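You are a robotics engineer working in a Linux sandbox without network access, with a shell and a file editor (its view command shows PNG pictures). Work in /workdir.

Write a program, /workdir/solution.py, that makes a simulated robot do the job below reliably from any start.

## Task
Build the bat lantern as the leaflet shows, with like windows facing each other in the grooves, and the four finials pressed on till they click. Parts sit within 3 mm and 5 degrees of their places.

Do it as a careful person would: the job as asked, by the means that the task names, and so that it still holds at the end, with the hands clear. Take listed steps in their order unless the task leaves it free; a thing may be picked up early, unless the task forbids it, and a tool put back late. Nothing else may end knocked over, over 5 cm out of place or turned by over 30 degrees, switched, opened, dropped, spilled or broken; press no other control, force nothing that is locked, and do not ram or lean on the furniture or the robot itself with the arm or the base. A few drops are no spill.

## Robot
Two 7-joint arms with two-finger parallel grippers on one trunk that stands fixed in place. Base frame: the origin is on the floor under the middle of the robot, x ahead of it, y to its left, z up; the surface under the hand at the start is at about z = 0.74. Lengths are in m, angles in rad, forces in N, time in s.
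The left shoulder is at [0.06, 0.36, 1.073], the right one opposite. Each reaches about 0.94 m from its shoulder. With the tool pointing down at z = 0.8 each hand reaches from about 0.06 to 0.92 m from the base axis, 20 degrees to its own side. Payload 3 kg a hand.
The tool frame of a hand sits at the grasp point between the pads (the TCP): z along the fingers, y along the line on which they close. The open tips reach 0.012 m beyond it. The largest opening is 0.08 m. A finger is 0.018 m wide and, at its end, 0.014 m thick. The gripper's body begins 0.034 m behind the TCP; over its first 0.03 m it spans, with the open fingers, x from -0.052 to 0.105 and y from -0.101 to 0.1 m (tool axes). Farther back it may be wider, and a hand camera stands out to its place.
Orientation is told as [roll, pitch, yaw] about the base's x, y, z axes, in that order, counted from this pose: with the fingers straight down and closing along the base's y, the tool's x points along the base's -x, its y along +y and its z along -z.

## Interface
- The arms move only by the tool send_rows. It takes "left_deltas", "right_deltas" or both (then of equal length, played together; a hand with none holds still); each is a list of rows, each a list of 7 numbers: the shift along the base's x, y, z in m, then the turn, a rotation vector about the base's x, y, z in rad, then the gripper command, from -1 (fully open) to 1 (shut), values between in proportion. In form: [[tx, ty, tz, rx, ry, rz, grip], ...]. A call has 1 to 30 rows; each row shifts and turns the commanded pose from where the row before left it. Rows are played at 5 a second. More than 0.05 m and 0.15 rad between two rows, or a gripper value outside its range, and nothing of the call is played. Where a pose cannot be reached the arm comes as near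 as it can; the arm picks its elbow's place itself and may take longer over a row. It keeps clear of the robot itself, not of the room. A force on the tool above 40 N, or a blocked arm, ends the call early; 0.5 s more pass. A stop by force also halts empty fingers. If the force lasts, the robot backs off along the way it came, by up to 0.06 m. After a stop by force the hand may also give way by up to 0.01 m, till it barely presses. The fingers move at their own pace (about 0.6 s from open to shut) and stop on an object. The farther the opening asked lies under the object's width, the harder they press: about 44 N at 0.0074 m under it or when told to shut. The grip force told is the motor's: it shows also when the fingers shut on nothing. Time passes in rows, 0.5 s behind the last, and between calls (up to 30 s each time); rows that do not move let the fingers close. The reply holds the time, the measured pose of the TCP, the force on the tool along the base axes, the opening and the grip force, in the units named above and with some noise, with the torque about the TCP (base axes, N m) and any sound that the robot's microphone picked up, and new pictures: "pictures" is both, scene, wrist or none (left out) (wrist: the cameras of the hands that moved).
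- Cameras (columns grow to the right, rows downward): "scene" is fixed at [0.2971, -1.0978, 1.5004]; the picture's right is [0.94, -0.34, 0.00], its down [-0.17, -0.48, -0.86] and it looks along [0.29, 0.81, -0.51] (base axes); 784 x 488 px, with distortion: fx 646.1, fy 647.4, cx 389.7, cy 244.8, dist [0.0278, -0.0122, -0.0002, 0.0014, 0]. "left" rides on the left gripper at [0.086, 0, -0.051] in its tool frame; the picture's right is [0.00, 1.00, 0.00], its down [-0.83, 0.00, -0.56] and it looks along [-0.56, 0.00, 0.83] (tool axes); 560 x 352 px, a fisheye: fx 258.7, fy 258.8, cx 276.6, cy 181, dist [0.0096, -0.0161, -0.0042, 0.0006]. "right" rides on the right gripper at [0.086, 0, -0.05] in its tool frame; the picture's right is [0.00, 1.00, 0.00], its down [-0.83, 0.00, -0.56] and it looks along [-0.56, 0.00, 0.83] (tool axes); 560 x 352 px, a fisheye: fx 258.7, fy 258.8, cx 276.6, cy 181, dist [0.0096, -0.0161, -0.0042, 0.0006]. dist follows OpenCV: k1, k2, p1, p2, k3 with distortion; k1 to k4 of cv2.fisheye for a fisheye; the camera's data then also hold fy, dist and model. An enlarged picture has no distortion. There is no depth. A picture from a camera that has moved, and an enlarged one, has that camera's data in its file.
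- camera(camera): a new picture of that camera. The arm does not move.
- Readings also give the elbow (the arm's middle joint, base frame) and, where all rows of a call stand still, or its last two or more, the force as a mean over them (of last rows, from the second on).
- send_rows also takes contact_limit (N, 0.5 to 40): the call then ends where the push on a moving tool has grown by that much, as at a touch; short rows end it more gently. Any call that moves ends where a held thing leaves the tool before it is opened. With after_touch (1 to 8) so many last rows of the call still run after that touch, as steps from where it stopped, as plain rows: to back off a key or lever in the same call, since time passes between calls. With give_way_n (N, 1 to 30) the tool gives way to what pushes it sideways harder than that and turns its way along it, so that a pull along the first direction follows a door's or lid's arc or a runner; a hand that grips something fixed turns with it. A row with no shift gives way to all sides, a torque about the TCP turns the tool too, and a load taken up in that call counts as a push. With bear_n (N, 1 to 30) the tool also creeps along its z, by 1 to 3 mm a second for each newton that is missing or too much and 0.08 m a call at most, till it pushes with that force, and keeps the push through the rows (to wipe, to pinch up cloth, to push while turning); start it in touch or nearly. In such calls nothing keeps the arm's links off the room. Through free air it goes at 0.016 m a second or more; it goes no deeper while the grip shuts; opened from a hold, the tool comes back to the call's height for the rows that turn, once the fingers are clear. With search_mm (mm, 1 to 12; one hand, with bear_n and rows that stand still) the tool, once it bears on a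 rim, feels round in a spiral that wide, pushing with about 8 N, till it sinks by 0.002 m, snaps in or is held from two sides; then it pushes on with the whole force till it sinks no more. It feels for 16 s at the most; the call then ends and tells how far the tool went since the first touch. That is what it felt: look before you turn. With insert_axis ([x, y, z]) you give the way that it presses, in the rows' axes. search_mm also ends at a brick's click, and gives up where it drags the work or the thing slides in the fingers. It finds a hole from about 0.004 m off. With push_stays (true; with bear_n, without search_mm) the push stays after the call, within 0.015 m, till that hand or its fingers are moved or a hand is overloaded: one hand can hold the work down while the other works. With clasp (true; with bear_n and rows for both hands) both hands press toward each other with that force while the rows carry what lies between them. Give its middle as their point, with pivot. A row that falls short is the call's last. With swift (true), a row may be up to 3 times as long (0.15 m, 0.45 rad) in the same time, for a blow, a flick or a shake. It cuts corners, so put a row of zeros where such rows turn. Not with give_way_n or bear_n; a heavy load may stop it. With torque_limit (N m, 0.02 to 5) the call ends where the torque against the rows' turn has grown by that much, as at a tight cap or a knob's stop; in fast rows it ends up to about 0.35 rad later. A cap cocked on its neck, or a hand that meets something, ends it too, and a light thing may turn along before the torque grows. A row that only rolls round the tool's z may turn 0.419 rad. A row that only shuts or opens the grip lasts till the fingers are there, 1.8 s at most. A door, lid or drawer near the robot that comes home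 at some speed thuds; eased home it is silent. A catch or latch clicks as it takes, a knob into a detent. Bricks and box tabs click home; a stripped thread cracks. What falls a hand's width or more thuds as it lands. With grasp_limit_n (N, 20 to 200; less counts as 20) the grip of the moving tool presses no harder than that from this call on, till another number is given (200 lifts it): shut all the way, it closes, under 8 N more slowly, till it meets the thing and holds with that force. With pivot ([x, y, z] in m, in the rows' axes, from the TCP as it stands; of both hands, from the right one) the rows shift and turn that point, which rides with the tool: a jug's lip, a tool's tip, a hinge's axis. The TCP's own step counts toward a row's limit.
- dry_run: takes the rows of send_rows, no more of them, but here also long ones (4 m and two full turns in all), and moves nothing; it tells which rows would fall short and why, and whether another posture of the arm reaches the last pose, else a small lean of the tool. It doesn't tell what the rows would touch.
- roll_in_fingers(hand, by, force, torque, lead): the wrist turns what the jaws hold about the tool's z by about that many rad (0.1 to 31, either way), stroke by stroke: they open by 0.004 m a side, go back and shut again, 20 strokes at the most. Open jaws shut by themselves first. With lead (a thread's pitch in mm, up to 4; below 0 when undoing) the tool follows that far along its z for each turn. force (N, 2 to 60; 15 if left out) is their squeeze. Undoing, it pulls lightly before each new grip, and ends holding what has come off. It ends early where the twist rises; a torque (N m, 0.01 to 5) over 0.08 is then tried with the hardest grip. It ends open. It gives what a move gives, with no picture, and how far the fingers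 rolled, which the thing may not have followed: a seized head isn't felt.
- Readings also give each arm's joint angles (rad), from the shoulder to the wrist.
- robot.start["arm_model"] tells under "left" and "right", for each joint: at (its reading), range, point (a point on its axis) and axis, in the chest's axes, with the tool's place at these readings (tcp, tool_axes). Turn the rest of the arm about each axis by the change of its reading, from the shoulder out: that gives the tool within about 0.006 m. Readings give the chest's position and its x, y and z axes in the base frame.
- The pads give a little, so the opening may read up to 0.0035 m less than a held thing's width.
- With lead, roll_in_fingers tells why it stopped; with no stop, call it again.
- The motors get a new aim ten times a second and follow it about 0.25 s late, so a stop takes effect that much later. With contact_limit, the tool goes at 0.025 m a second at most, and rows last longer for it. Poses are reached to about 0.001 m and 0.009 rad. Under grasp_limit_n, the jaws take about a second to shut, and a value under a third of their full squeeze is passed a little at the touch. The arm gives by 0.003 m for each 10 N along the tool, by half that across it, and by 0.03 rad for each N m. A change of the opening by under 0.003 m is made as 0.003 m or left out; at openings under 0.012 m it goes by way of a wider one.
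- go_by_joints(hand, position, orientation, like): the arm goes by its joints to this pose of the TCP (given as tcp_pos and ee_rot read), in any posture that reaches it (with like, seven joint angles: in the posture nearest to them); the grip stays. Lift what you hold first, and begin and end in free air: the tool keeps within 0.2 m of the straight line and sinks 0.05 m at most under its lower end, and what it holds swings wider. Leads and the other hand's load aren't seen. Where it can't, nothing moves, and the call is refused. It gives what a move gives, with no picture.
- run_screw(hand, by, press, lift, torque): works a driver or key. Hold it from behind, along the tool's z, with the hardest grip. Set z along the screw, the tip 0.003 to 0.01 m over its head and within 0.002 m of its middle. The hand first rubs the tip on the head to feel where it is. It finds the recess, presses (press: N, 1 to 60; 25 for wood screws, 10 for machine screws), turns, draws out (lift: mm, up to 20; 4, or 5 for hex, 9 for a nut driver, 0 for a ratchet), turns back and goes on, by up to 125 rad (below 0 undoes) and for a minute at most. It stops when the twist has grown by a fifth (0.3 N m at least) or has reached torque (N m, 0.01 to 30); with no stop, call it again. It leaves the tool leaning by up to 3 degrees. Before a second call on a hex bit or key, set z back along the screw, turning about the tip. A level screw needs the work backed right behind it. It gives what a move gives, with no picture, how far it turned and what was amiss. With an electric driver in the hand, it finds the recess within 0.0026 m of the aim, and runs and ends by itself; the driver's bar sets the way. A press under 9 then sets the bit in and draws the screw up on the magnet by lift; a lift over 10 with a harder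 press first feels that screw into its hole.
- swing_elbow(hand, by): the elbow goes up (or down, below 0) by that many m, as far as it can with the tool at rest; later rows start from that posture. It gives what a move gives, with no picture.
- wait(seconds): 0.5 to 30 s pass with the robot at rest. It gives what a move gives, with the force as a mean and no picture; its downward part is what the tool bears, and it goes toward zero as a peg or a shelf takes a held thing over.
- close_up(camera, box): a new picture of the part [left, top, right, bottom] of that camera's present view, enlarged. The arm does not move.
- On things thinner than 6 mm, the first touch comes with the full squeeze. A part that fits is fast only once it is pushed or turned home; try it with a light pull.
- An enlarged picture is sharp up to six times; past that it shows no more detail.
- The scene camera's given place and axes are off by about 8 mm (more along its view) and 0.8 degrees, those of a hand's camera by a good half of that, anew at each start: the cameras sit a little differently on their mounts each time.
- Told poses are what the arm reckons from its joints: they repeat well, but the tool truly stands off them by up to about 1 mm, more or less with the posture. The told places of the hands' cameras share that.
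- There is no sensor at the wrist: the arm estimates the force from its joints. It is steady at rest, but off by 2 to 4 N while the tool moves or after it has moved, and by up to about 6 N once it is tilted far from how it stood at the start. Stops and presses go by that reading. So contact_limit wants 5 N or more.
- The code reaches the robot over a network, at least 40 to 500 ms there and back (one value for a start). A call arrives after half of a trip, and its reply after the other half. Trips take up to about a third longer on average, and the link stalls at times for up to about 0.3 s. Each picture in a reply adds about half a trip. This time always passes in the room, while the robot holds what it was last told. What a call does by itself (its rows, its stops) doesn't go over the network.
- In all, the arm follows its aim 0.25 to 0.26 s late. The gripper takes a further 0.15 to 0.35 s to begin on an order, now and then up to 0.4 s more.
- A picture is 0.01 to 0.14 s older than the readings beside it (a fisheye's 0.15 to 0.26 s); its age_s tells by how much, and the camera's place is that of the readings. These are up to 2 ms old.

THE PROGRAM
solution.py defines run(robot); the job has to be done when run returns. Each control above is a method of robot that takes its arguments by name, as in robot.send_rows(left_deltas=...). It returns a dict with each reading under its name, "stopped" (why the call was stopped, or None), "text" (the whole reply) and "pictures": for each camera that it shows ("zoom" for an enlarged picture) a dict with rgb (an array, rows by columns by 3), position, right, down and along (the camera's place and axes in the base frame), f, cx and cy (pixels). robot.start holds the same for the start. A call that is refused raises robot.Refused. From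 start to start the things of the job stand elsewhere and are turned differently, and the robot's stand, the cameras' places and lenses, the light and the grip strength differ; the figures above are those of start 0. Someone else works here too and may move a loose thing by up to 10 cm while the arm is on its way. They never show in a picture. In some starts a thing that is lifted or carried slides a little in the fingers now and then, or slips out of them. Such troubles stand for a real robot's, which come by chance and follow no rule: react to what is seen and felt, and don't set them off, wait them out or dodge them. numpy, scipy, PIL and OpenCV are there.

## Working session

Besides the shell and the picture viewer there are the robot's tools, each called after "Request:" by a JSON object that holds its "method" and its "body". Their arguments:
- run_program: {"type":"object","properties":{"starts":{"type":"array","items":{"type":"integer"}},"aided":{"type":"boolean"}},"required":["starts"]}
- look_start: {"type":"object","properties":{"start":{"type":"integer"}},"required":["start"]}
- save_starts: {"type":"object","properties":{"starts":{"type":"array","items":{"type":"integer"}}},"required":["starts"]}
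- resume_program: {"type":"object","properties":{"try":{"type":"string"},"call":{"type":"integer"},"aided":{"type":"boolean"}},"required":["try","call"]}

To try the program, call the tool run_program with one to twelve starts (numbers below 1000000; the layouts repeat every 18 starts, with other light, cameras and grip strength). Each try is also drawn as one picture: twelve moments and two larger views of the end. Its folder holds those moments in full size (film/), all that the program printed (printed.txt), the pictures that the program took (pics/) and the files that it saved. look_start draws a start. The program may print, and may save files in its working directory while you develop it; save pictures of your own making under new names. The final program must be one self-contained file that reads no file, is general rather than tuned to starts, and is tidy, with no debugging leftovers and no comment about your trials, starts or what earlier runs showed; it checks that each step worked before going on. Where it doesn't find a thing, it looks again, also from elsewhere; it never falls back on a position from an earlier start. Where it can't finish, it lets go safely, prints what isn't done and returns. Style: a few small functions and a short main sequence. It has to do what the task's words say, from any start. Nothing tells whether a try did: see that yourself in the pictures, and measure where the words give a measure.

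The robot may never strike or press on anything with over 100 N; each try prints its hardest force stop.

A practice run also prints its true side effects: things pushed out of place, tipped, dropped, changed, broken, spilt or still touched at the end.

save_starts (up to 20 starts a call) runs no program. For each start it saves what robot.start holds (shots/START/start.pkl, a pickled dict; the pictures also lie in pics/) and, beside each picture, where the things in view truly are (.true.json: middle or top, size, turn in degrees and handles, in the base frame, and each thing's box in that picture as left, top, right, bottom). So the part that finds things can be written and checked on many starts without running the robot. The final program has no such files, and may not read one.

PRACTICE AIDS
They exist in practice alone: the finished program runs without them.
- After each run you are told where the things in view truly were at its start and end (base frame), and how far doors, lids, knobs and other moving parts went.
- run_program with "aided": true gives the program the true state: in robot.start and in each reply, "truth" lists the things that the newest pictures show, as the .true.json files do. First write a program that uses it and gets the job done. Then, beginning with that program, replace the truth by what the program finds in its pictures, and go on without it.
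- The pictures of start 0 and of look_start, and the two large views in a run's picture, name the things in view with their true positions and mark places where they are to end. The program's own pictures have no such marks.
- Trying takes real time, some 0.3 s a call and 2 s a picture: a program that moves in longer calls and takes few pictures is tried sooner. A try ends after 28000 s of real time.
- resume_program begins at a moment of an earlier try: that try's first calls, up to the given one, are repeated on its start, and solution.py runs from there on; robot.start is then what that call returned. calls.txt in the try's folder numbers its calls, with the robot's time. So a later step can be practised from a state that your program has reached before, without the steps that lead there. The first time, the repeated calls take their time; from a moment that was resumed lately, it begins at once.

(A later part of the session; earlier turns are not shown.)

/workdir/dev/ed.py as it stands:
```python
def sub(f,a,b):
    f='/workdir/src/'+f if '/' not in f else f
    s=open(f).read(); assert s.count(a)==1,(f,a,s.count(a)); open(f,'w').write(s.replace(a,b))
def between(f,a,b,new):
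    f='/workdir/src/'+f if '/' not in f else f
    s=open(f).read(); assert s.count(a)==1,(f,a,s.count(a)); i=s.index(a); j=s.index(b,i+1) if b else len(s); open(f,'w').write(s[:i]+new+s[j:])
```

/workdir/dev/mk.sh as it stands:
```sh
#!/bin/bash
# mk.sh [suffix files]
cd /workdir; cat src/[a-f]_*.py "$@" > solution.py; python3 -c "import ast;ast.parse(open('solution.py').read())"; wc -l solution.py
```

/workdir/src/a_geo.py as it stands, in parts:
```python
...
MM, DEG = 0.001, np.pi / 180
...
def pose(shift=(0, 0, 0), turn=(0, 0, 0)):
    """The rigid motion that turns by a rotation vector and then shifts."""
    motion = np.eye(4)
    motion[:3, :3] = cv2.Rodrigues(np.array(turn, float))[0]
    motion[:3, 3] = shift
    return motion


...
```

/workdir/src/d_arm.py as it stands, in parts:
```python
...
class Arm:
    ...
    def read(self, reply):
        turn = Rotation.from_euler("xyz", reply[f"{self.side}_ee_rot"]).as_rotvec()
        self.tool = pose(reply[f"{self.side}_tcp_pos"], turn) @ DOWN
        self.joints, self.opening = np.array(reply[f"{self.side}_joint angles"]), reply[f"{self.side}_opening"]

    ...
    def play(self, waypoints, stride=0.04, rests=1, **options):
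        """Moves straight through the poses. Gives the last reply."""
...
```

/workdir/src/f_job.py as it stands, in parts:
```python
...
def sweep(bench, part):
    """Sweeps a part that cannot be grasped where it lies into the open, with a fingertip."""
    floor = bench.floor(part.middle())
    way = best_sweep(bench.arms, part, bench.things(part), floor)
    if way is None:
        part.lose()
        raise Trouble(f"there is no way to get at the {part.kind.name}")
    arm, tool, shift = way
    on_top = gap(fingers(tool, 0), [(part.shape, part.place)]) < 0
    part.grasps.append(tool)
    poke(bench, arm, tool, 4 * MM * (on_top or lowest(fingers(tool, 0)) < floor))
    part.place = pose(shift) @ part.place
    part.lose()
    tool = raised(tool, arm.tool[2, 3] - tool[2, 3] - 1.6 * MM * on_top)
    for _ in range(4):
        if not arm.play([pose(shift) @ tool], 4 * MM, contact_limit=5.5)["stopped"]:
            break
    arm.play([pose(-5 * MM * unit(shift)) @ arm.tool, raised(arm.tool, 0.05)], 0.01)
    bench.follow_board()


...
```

```bash
cd /workdir; cut -c1-230 runs/024_start61/log.txt | grep -v "LANTERN sh" | head -120
```

```text
   0.0 advance =========== roof #15 try 28 call 948
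   0.0   -> plan_for NONE roof
   0.0   -> best_sweep right [615.5, -110.0, 808.1] rpy[-180.0, 15.0, -90.0] pull [-45.0, 0.0, 0.0]
1736.8       play r {'contact_limit': 7} err [1.33, -0.07, 7.93] [-0.1, -0.11, 0.1] z 812.0 F [1.5, -0.3, 0.8] w 0.0 stopped in row 10 toucha
1739.5       play r {'contact_limit': 5.5} err [37.23, -0.07, 1.8] [-0.1, -0.11, 0.1] z 813.0 F [2.4, -0.6, 0.6] w 0.0 stopped in row 4 touchan
1741.0       play r {'contact_limit': 5.5} err [29.83, -0.27, 2.3] [0.01, -0.11, -0.02] z 813.5 F [1.7, -0.3, -0.5] w 0.0 stopped in row 4 passed its limit at 40 N (the readings are 
1742.4       play r {'contact_limit': 5.5} err [23.83, 0.13, 3.0] [0.13, -0.39, -0.04] z 814.2 F [1.9, 0.3, 0.0] w 0.0 stopped in row 4 touchan
1743.9       play r {'contact_limit': 5.5} err [17.03, 0.13, 2.2] [-0.22, -0.0, 0.01] z 813.4 F [2.1, -0.5, 1.5] w 0.0 stopped in row 4 touchan
1760.0    fit#1 BOARD sh 0.91 (0.93/1398 0.90/1424) moved [-0.27, 0.4, -0.23] [-0.01, 0.01, -0.03] at [653.0, -10.4, 745.6] rpy[-0.0, 0.0, 2.7] 
1760.0    fit#2 BOARD sh 0.91 (0.93/1398 0.90/1424) moved [-0.27, 0.41, -0.24] [-0.01, 0.01, -0.03] at [653.0, -10.4, 745.6] rpy[-0.0, 0.0, 2.7] 
1760.0    fit#3 BOARD sh 0.91 (0.93/1398 0.89/1424) moved [-0.27, 0.4, -0.23] [-0.01, 0.01, -0.03] at [653.0, -10.4, 745.6] rpy[-0.0, 0.0, 2.7] 
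1760.0    fit#4 BOARD sh 0.91 (0.93/1398 0.90/1424) moved [-0.28, 0.4, -0.23] [-0.01, 0.01, -0.03] at [653.0, -10.4, 745.6] rpy[-0.0, 0.0, 2.7] 
1760.0    fit#5 BOARD sh 0.91 (0.93/1398 0.90/1424) moved [-0.28, 0.4, -0.23] [-0.01, 0.01, -0.03] at [653.0, -10.4, 745.6] rpy[-0.0, 0.0, 2.7] 
1760.0   -> find_board [653.0, -10.4, 745.6] rpy[-0.0, 0.0, 2.7] moved [-0.27, 0.4, -0.23] [-0.01, 0.01, -0.03]
1760.0 advance =========== roof #15 try 29 call 966
1760.0 search ['roof']
1766.0    rest1#7 ROOF sh 0.61 (0.79/642 0.45/672) moved [0.0, 0.0, 0.0] [0.0, 0.0, 0.0] at [546.3, -108.5, 778.4] rpy[123.5, -0.3, 72.0] TRUTH d[0.5, 0.0, 0.4] yaw 72.0 tilt 123
1766.0    rest3#9 ROOF sh 0.45 (0.46/473 0.46/332) moved [0.0, 0.0, 0.0] [0.0, 0.0, 0.0] at [563.8, -108.1, 746.2] rpy[1.8, 7.1, -2.5] TRUTH d[0.9, 6.0, 7.5] yaw 72.0 tilt 123
1766.0    rest168#11 ROOF sh 0.62 (0.73/642 0.52/673) moved [0.0, 0.0, 0.0] [0.0, 0.0, 0.0] at [549.6, -109.4, 770.8] rpy[126.2, 0.1, 71.7] TRUTH d[3.2, -0.9, -8.3] yaw 72.0 tilt 123
1790.2    rest1#13 ROOF sh 0.58 (0.82/630 0.35/673) moved [0.0, 0.0, 0.0] [0.0, 0.0, 0.0] at [545.8, -106.9, 780.8] rpy[122.8, -0.2, 71.7] TRUTH d[0.2, 1.5, 3.0] yaw 72.0 tilt 123
1790.2    rest3#15 ROOF sh 0.39 (0.37/525 0.39/508) moved [0.0, 0.0, 0.0] [0.0, 0.0, 0.0] at [552.5, -115.3, 745.7] rpy[-0.4, 7.8, 41.9] TRUTH d[-11.0, 2.1, 6.9] yaw 72.0 tilt 123
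1790.2    rest168#17 ROOF sh 0.57 (0.77/629 0.39/673) moved [0.0, 0.0, 0.0] [0.0, 0.0, 0.0] at [545.8, -106.9, 780.9] rpy[122.8, -0.1, 71.7] TRUTH d[0.2, 1.4, 3.0] yaw 72.0 tilt 123
1819.2    rest1#19 ROOF sh 0.78 (0.70/642 0.87/616) moved [0.0, 0.0, 0.0] [0.0, 0.0, 0.0] at [543.7, -108.5, 781.7] rpy[122.8, 0.2, 71.4] TRUTH d[-2.0, -0.4, 3.9] yaw 72.0 tilt 123
1828.5    nof#20 ROOF sh 0.68 (0.63/535 0.72/634) moved [1.73, 0.19, -4.29] [0.53, 0.24, 0.58] at [545.4, -108.4, 777.4] rpy[123.2, -0.3, 72.0] TRUTH d[-0.3, 0.1, -0.6] yaw 72.0 tilt 123
1828.5 advance =========== roof #15 try 30 call 998
1828.5   -> plan_for NONE roof
1828.5   -> best_sweep right [585.0, -114.3, 806.6] rpy[-180.0, 0.0, -90.0] pull [-45.0, 0.0, 0.0]
1843.2       play r {'contact_limit': 7} err [-0.03, 0.01, 12.27] [-0.23, -0.11, 0.13] z 814.9 F [2.6, -0.1, 0.7] w 0.0 stopped in row 6 touchan
1846.3       play r {'contact_limit': 5.5} err [28.07, -0.09, 2.5] [0.23, 0.0, 0.18] z 815.8 F [1.2, 0.6, -0.4] w 0.0 stopped in row 7 touchan
1847.6       play r {'contact_limit': 5.5} err [23.17, -0.49, 1.7] [0.23, 0.0, 0.18] z 815.0 F [0.9, -1.2, 0.1] w 0.0 stopped in row 3 touchan
1849.3       play r {'contact_limit': 5.5} err [10.27, -0.39, 2.2] [-0.06, -0.0, 0.01] z 815.5 F [0.2, 0.1, 4.7] w 0.0 stopped in row 5 touchan
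1850.7       play r {'contact_limit': 5.5} err [7.57, 0.51, 1.6] [-0.17, -0.23, -0.05] z 814.9 F [0.3, -1.2, 3.9] w 0.0 stopped in row 3 touchan
1852.9       play r {} err [0.4, -0.5, -2.2] [0.06, -0.0, 0.0] z 862.7 F [1.0, 0.2, -0.3] w 0.0 
1867.7    fit#21 BOARD sh 0.91 (0.92/1397 0.90/1424) moved [-0.29, 0.17, -0.13] [-0.01, 0.01, -0.05] at [653.0, -10.6, 745.7] rpy[-0.0, 0.0, 2.7] 
1867.7    fit#22 BOARD sh 0.91 (0.92/1397 0.90/1424) moved [-0.3, 0.17, -0.14] [-0.01, 0.01, -0.05] at [653.0, -10.6, 745.7] rpy[-0.0, 0.0, 2.7] 
1867.7    fit#23 BOARD sh 0.91 (0.92/1397 0.90/1424) moved [-0.3, 0.17, -0.13] [-0.01, 0.01, -0.05] at [653.0, -10.6, 745.7] rpy[-0.0, 0.0, 2.7] 
1867.7    fit#24 BOARD sh 0.91 (0.92/1397 0.90/1424) moved [-0.29, 0.17, -0.13] [-0.01, 0.01, -0.05] at [653.0, -10.6, 745.7] rpy[-0.0, 0.0, 2.7] 
1867.7    fit#25 BOARD sh 0.91 (0.92/1397 0.90/1424) moved [-0.29, 0.17, -0.13] [-0.01, 0.01, -0.05] at [653.0, -10.6, 745.7] rpy[-0.0, 0.0, 2.7] 
1867.7   -> find_board [653.0, -10.6, 745.7] rpy[-0.0, 0.0, 2.7] moved [-0.29, 0.17, -0.13] [-0.01, 0.01, -0.05]
1867.7 advance =========== roof #15 try 31 call 1017
1867.7 search ['roof']
1873.9    rest1#27 ROOF sh 0.48 (0.53/574 0.44/677) moved [0.0, 0.0, 0.0] [0.0, 0.0, 0.0] at [527.7, -106.3, 789.5] rpy[140.8, 8.9, 63.9] TRUTH d[-15.2, 0.9, 6.0] yaw 68.0 tilt 123
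1873.9    rest3#29 ROOF sh 0.40 (0.43/520 0.38/500) moved [0.0, 0.0, 0.0] [0.0, 0.0, 0.0] at [555.2, -113.0, 747.3] rpy[-3.9, -8.2, 73.1] TRUTH d[-3.5, 1.0, 8.4] yaw 68.0 tilt 123
1873.9    rest168#31 ROOF sh 0.61 (0.82/642 0.40/629) moved [0.0, 0.0, 0.0] [0.0, 0.0, 0.0] at [536.6, -108.8, 778.7] rpy[123.3, -0.4, 69.1] TRUTH d[0.6, 0.7, 0.7] yaw 68.0 tilt 123
1897.0    rest1#33 ROOF sh 0.28 (0.28/672 0.29/632) moved [0.0, 0.0, 0.0] [0.0, 0.0, 0.0] at [494.9, -111.4, 777.9] rpy[123.4, 3.0, 88.5] TRUTH d[-39.9, 4.3, -0.1] yaw 68.0 tilt 123
1897.0    rest3#35 ROOF sh 0.40 (0.43/521 0.37/512) moved [0.0, 0.0, 0.0] [0.0, 0.0, 0.0] at [550.8, -124.2, 746.9] rpy[3.3, -1.0, 41.8] TRUTH d[-4.5, -8.6, 8.3] yaw 68.0 tilt 123
1897.0    rest168#37 ROOF sh 0.61 (0.79/608 0.44/630) moved [0.0, 0.0, 0.0] [0.0, 0.0, 0.0] at [536.9, -108.6, 777.8] rpy[123.6, 0.4, 68.2] TRUTH d[0.6, 0.4, -0.4] yaw 68.0 tilt 123
1923.6    rest1#39 ROOF sh 0.57 (0.49/582 0.66/503) moved [0.0, 0.0, 0.0] [0.0, 0.0, 0.0] at [533.0, -107.7, 781.0] rpy[127.4, -2.0, 68.0] TRUTH d[-4.0, 2.2, 1.5] yaw 68.0 tilt 123
1923.6    rest3#41 ROOF sh 0.47 (0.47/518 0.47/474) moved [0.0, 0.0, 0.0] [0.0, 0.0, 0.0] at [554.0, -113.8, 746.9] rpy[3.1, -2.2, -19.0] TRUTH d[-3.4, 2.2, 8.4] yaw 68.0 tilt 123
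1923.6    rest168#43 ROOF sh 0.76 (0.67/642 0.84/658) moved [0.0, 0.0, 0.0] [0.0, 0.0, 0.0] at [534.0, -108.5, 782.0] rpy[122.3, 0.6, 68.1] TRUTH d[-2.1, 0.4, 4.4] yaw 68.0 tilt 123
1949.7    nof#44 ROOF sh 0.73 (0.73/601 0.74/634) moved [1.69, -0.28, -4.14] [0.93, 0.01, 0.73] at [535.7, -108.8, 777.9] rpy[122.7, -0.3, 68.9] TRUTH d[-0.3, 0.5, 0.1] yaw 68.0 tilt 123
1949.7 advance =========== roof #15 try 32 call 1053
1949.7   -> plan_for NONE roof
1949.7   -> best_sweep right [587.3, -110.6, 771.4] rpy[-180.0, 0.0, -150.0] pull [-45.0, 0.0, 0.0]
1964.0       play r {'contact_limit': 7} err [-0.11, 0.0, 0.63] [0.21, -0.01, -0.09] z 768.0 F [1.8, -0.3, 3.4] w 0.0 
1965.8       play r {'contact_limit': 5.5} err [32.39, 0.3, 1.7] [-0.1, 0.4, -0.26] z 768.1 F [1.7, -0.1, 2.8] w 0.0 stopped in row 5 touchan
1967.1       play r {'contact_limit': 5.5} err [30.99, 0.2, 1.5] [-0.14, 0.25, 0.08] z 767.9 F [1.6, 0.3, 1.8] w 0.0 stopped in row 3 touchan
1968.5       play r {'contact_limit': 5.5} err [24.89, 0.1, 1.2] [-0.04, 0.31, -0.03] z 767.6 F [1.5, 1.2, 4.3] w 0.0 stopped in row 4 touchan
1969.8       play r {'contact_limit': 5.5} err [22.89, 0.2, 1.3] [0.01, 0.21, -0.21] z 767.7 F [1.8, -0.2, 2.5] w 0.0 stopped in row 3 touchan
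1972.0       play r {} err [-0.7, -0.3, -2.9] [-0.36, -0.41, 0.52] z 814.8 F [1.3, 1.2, -1.3] w 0.0 
1986.4    fit#45 BOARD sh 0.93 (0.93/1398 0.92/1423) moved [-0.37, 0.24, -0.37] [0.0, 0.02, -0.03] at [652.9, -10.5, 745.5] rpy[-0.0, 0.0, 2.7] 
1986.4    fit#46 BOARD sh 0.93 (0.93/1398 0.92/1423) moved [-0.37, 0.24, -0.37] [0.0, 0.02, -0.03] at [652.9, -10.5, 745.5] rpy[-0.0, 0.0, 2.7] 
1986.4    fit#47 BOARD sh 0.93 (0.93/1398 0.92/1423) moved [-0.37, 0.24, -0.37] [0.0, 0.02, -0.03] at [652.9, -10.5, 745.5] rpy[-0.0, 0.0, 2.7] 
1986.4    fit#48 BOARD sh 0.93 (0.93/1398 0.92/1423) moved [-0.37, 0.24, -0.37] [0.0, 0.02, -0.03] at [652.9, -10.5, 745.5] rpy[-0.0, 0.0, 2.7] 
1986.4    fit#49 BOARD sh 0.93 (0.93/1398 0.92/1423) moved [-0.37, 0.24, -0.37] [0.0, 0.02, -0.03] at [652.9, -10.5, 745.5] rpy[-0.0, 0.0, 2.7] 
1986.4   -> find_board [652.9, -10.5, 745.5] rpy[-0.0, 0.0, 2.7] moved [-0.37, 0.24, -0.37] [0.0, 0.02, -0.03]
1986.4 advance =========== roof #15 try 33 call 1069
1986.4 search ['roof']
1993.1    rest1#51 ROOF sh 0.57 (0.76/490 0.43/628) moved [0.0, 0.0, 0.0] [0.0, 0.0, 0.0] at [508.3, -109.0, 772.7] rpy[118.9, -3.0, 75.5] TRUTH d[1.0, 0.0, -2.6] yaw 75.0 tilt 117
1993.1    rest3#53 ROOF sh 0.44 (0.49/517 0.38/498) moved [0.0, 0.0, 0.0] [0.0, 0.0, 0.0] at [521.7, -107.0, 749.8] rpy[1.7, 4.6, -15.3] TRUTH d[-5.6, 5.8, 12.2] yaw 75.0 tilt 117
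1993.1    rest168#55 ROOF sh 0.62 (0.91/494 0.39/629) moved [0.0, 0.0, 0.0] [0.0, 0.0, 0.0] at [507.0, -108.7, 776.1] rpy[117.9, -2.6, 75.4] TRUTH d[-0.1, 0.1, 1.2] yaw 75.0 tilt 117
2016.9    rest1#57 ROOF sh 0.63 (0.84/672 0.44/630) moved [0.0, 0.0, 0.0] [0.0, 0.0, 0.0] at [507.2, -107.3, 777.6] rpy[117.1, -2.3, 75.2] TRUTH d[0.2, 1.4, 3.0] yaw 75.0 tilt 117
2016.9    rest3#59 ROOF sh 0.40 (0.40/511 0.39/500) moved [0.0, 0.0, 0.0] [0.0, 0.0, 0.0] at [524.2, -125.0, 739.8] rpy[2.3, -3.4, 35.9] TRUTH d[-5.5, -12.7, 2.3] yaw 75.0 tilt 117
2016.9    rest168#61 ROOF sh 0.62 (0.84/672 0.39/630) moved [0.0, 0.0, 0.0] [0.0, 0.0, 0.0] at [507.1, -107.2, 777.8] rpy[117.0, -2.3, 75.3] TRUTH d[0.2, 1.5, 3.3] yaw 75.0 tilt 117
2046.5    rest1#63 ROOF sh 0.87 (0.81/498 0.92/672) moved [0.0, 0.0, 0.0] [0.0, 0.0, 0.0] at [505.2, -108.7, 777.9] rpy[117.1, -2.2, 74.9] TRUTH d[-1.8, -0.1, 3.3] yaw 75.0 tilt 117
2056.1    nof#64 ROOF sh 0.65 (0.63/506 0.67/634) moved [2.51, -0.3, -5.46] [0.49, 0.11, 0.44] at [506.9, -109.0, 774.3] rpy[117.3, -2.7, 75.4] TRUTH d[-0.0, -0.2, -0.4] yaw 75.0 tilt 117
2056.1 advance =========== roof #15 try 34 call 1101
2056.1   -> plan_for roof w66 right 165/-12>59/45 aside cost 25.2 goal [480.0, -121.0, 765.0]
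2063.6    nof#65 ROOF sh 0.86 (0.86/515) moved [0.62, 0.79, 1.37] [-0.19, -0.03, -0.19] at [507.7, -108.2, 775.4] rpy[117.2, -2.5, 75.2] TRUTH d[0.7, 0.5, 0.7] yaw 75.0 tilt 117
2067.3       play r {'contact_limit': 10} err [1.36, -1.64, 0.78] [-0.06, -0.11, 0.16] z 783.1 F [2.1, -1.0, 0.3] w 0.0763 
2071.9       play r {'contact_limit': 7} err [-0.74, 0.06, -0.12] [0.11, 0.08, 0.08] z 770.2 F [1.7, -1.1, 1.0] w 0.0763 
2076.2   -> pick w 0.0654
2082.1    nof#67 ROOF sh 0.75 (0.75/433 -) moved [-0.45, -0.85, 0.76] [-0.55, 0.26, 0.06] at [480.1, -122.9, 795.9] rpy[0.1, -59.5, 60.4] TRUTH d[-0.7, -1.0, -1.1] yaw -30.0 tilt 60
2088.5       play r {'contact_limit': 7} err [0.47, 0.51, 4.62] [-0.13, 0.03, -0.12] z 767.2 F [-0.1, -1.1, 0.9] w 0.0654 stopped in row 11 toucha
2092.7    nof#68 ROOF sh 0.34 (0.35/517) moved [0.4, 3.14, 0.14] [0.39, -0.28, -1.58] at [480.6, -117.4, 765.6] rpy[-0.1, -60.5, 58.5] TRUTH d[-9.0, -30.3, 11.2] yaw -31.0 tilt 4
2092.7 PRINT the roof did not stay where it was put
2098.4 advance =========== roof #15 try 35 call 1121
2098.4 search ['roof']
2103.8    rest1#70 ROOF sh 0.34 (0.33/508 0.36/635) moved [0.0, 0.0, 0.0] [0.0, 0.0, 0.0] at [482.1, -123.3, 767.5] rpy[5.4, -61.7, 49.8] TRUTH d[-8.5, -35.9, 12.6] yaw -31.0 tilt 4
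2103.8    rest3#72 ROOF sh 0.59 (0.58/533 0.60/474) moved [0.0, 0.0, 0.0] [0.0, 0.0, 0.0] at [476.7, -107.8, 746.2] rpy[-3.9, 0.2, 58.3] TRUTH d[-2.7, -0.8, 4.6] yaw -31.0 tilt 4
2103.8    rest168#74 ROOF sh 0.45 (0.58/642 0.32/662) moved [0.0, 0.0, 0.0] [0.0, 0.0, 0.0] at [463.3, -106.7, 790.6] rpy[164.2, -7.3, -31.9] TRUTH d[-15.7, -8.3, -0.8] yaw -31.0 tilt 4
2128.2    rest1#76 ROOF sh 0.43 (0.56/522 0.33/636) moved [0.0, 0.0, 0.0] [0.0, 0.0, 0.0] at [474.3, -113.6, 766.0] rpy[8.2, -62.1, 54.7] TRUTH d[-13.6, -27.9, 10.8] yaw -31.0 tilt 4
2128.2    rest3#78 ROOF sh 0.71 (0.63/530 0.82/474) moved [0.0, 0.0, 0.0] [0.0, 0.0, 0.0] at [478.2, -109.3, 746.6] rpy[-4.5, 0.6, 58.9] TRUTH d[-1.4, -2.1, 5.1] yaw -31.0 tilt 4
2143.5    nof#79 ROOF sh 0.75 (0.73/535 0.78/534) moved [0.53, 2.26, -5.18] [0.72, 0.08, -0.04] at [478.7, -107.0, 741.5] rpy[-4.0, 0.0, 58.9] TRUTH d[-0.8, -0.1, -0.1] yaw -31.0 tilt 4
2143.5 advance =========== roof #15 try 36 call 1145
2143.5   -> plan_for roof w13 right -31/-4>4/0 seat cost 2.3 goal [654.0, -12.0, 854.0]
2150.6    nof#80 ROOF sh 0.75 (0.71/521) moved [0.28, -0.68, 0.15] [0.09, 0.05, 0.26] at [478.9, -107.7, 742.0] rpy[-3.9, -0.0, 59.1] TRUTH d[-0.6, -0.8, 0.4] yaw -31.0 tilt 4
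2158.7       play r {'contact_limit': 7} err [-0.61, -0.55, -0.4] [0.07, -0.01, -0.01] z 791.3 F [1.3, -1.8, 0.4] w 0.0229 
2162.5   -> pick w 0.0118
2165.8    nof#83 ROOF sh 0.78 (0.77/351 0.80/392) moved [-2.19, -0.01, 0.41] [0.11, 1.45, 0.21] at [652.1, -11.5, 885.0] rpy[0.7, 1.3, 5.2] TRUTH d[-1.3, 0.3, 0.5] yaw 5.0 tilt 2
2165.8    nof#84 FRAME sh 0.94 (0.92/425 0.96/597) moved [0.06, 0.67, 0.09] [0.11, -0.05, -0.09] at [652.5, -5.7, 857.2] rpy[-0.0, 0.0, 4.8] TRUTH d[-0.5, 0.3, 0.2] yaw -85.0 tilt 0
2165.8   -> aim goal [652.5, -5.7, 854.2] rpy[0.0, 0.0, 4.8] hold [1.9, 0.2, 49.2] rpy[-179.8, -1.4, 179.8]
2177.7       play r {'contact_limit': 7} err [0.1, 0.3, 7.08] [0.24, -0.1, 0.01] z 904.1 F [0.7, -0.9, 1.1] w 0.0118 stopped in row 14 toucha
2177.7   -> push_in True off [-0.02, 0.72, 0.63] [-0.05, -0.05, -0.15]
2180.8    nof#87 ROOF sh 0.86 (0.88/521 0.83/340) moved [0.3, 0.45, 0.19] [-0.11, -0.15, -0.11] at [652.8, -5.3, 854.4] rpy[-0.1, -0.1, 4.6] TRUTH d[-0.3, -0.2, 0.9] yaw 5.0 tilt 0
2180.8   -> advance SEATED
2187.8 PRINT The lantern is built.
2187.8 END real 377 s cpu 178
```

View /workdir/runs/024_start61/film.png

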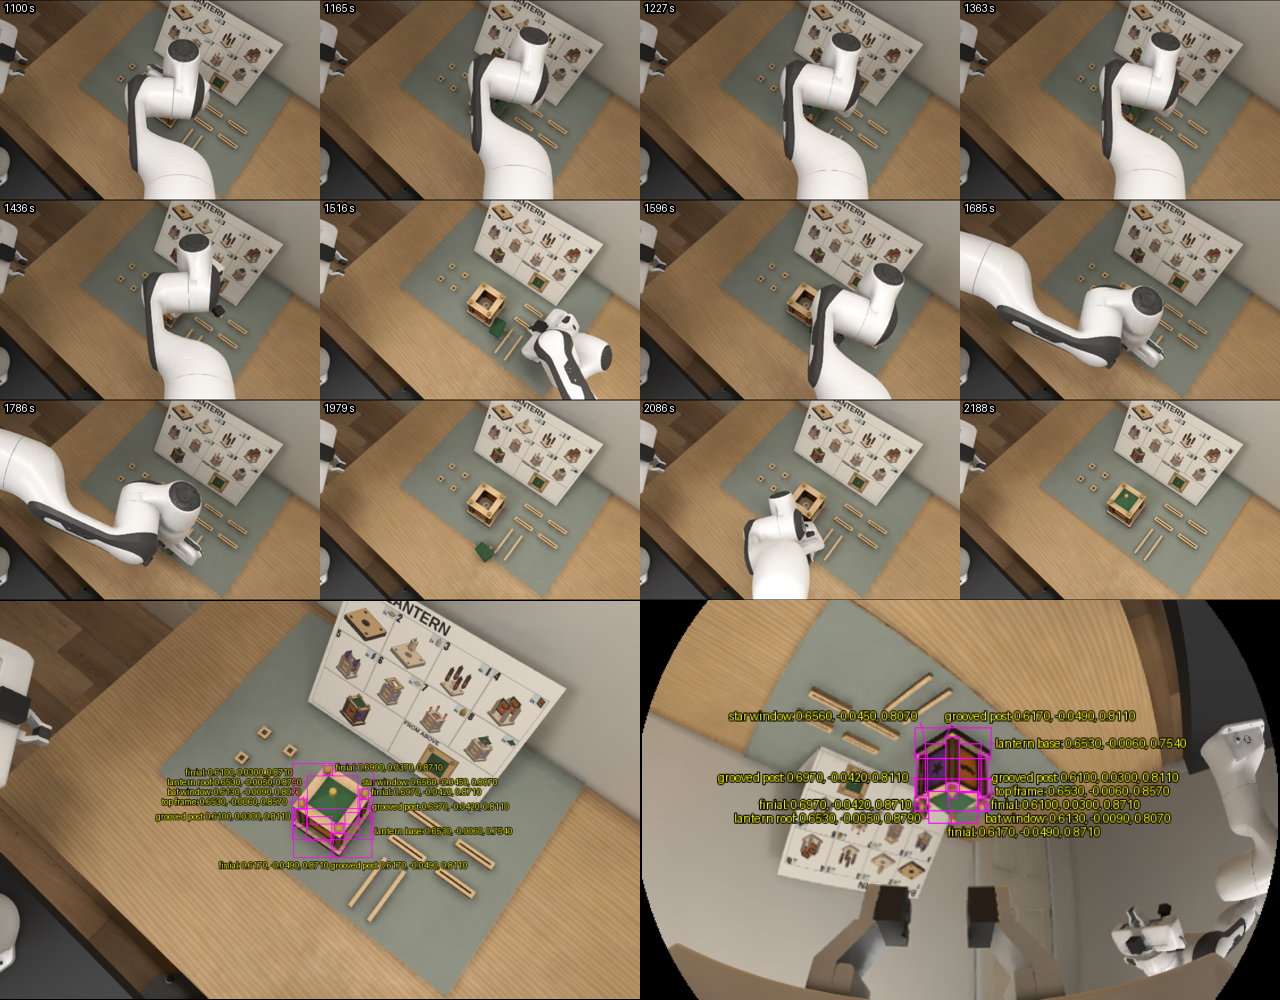

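```bash
cd /workdir; python3 - <<'E'
exec(open('dev/ed.py').read())
sub('src/f_job.py', 'arm.play([pose(shift) @ tool], 4 * MM, contact_limit=5.5)', 'arm.play([pose(shift) @ tool], 2 * MM, contact_limit=5.5)')
E
grep -n "contact_limit=5.5" src/f_job.py; cp -r src dev/old/src_025; dev/mk.sh dev/logx.py; cat dev/drop.py
```

```text
458:        if not arm.play([pose(shift) @ tool], 2 * MM, contact_limit=5.5)["stopped"]:
1577 solution.py

# ======== dev harness: lets go of chosen parts on the way, to practise the recovery
_DR = dict(rnd=None, done=set())
_hplay = Arm.play
def _dropping(self, waypoints, stride=0.04, rests=1, **options):
    if _DR['rnd'] is None: _DR['rnd'] = np.random.default_rng(int(abs(self.robot.start['left_tcp_pos'][0]) * 1e4 + abs(self.robot.start['right_tcp_pos'][1]) * 1e7) + _DROP_SEED)
    rnd, part = _DR['rnd'], self.part
    if part and id(part) not in _DR['done'] and traceback.extract_stack()[-2].name == 'travel':
        _DR['done'].add(id(part))
        if rnd.uniform() < _DROP.get(part.kind.name, 0):
            pts = np.array([self.tool[:3, 3]] + [w[:3, 3] for w in waypoints]); cum = np.r_[0, np.cumsum(norm(np.diff(pts, axis=0), axis=1))]
            s = rnd.uniform(0.03, 1) * cum[-1]; k = np.searchsorted(cum, s) - 1
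            a = ([self.tool] + list(waypoints))[k]; st = step_between(a, waypoints[k]) * (s - cum[k]) / (cum[k + 1] - cum[k])
            last = pose(turn=st[3:]) @ a; last[:3, 3] = a[:3, 3] + st[:3]
            _hplay(self, list(waypoints[:k]) + [last], stride, 0)
            self.part, part.last_seen = None, self.tool @ self.hold
            self.set_opening(self.width + 0.012)
            L('DROPPED', part.kind.name, _show(part.last_seen), 'frac %.2f' % (s / cum[-1]))
            raise Trouble(f"the {part.kind.name} was let fall")
    return _hplay(self, waypoints, stride, rests, **options)
Arm.play = _dropping
```

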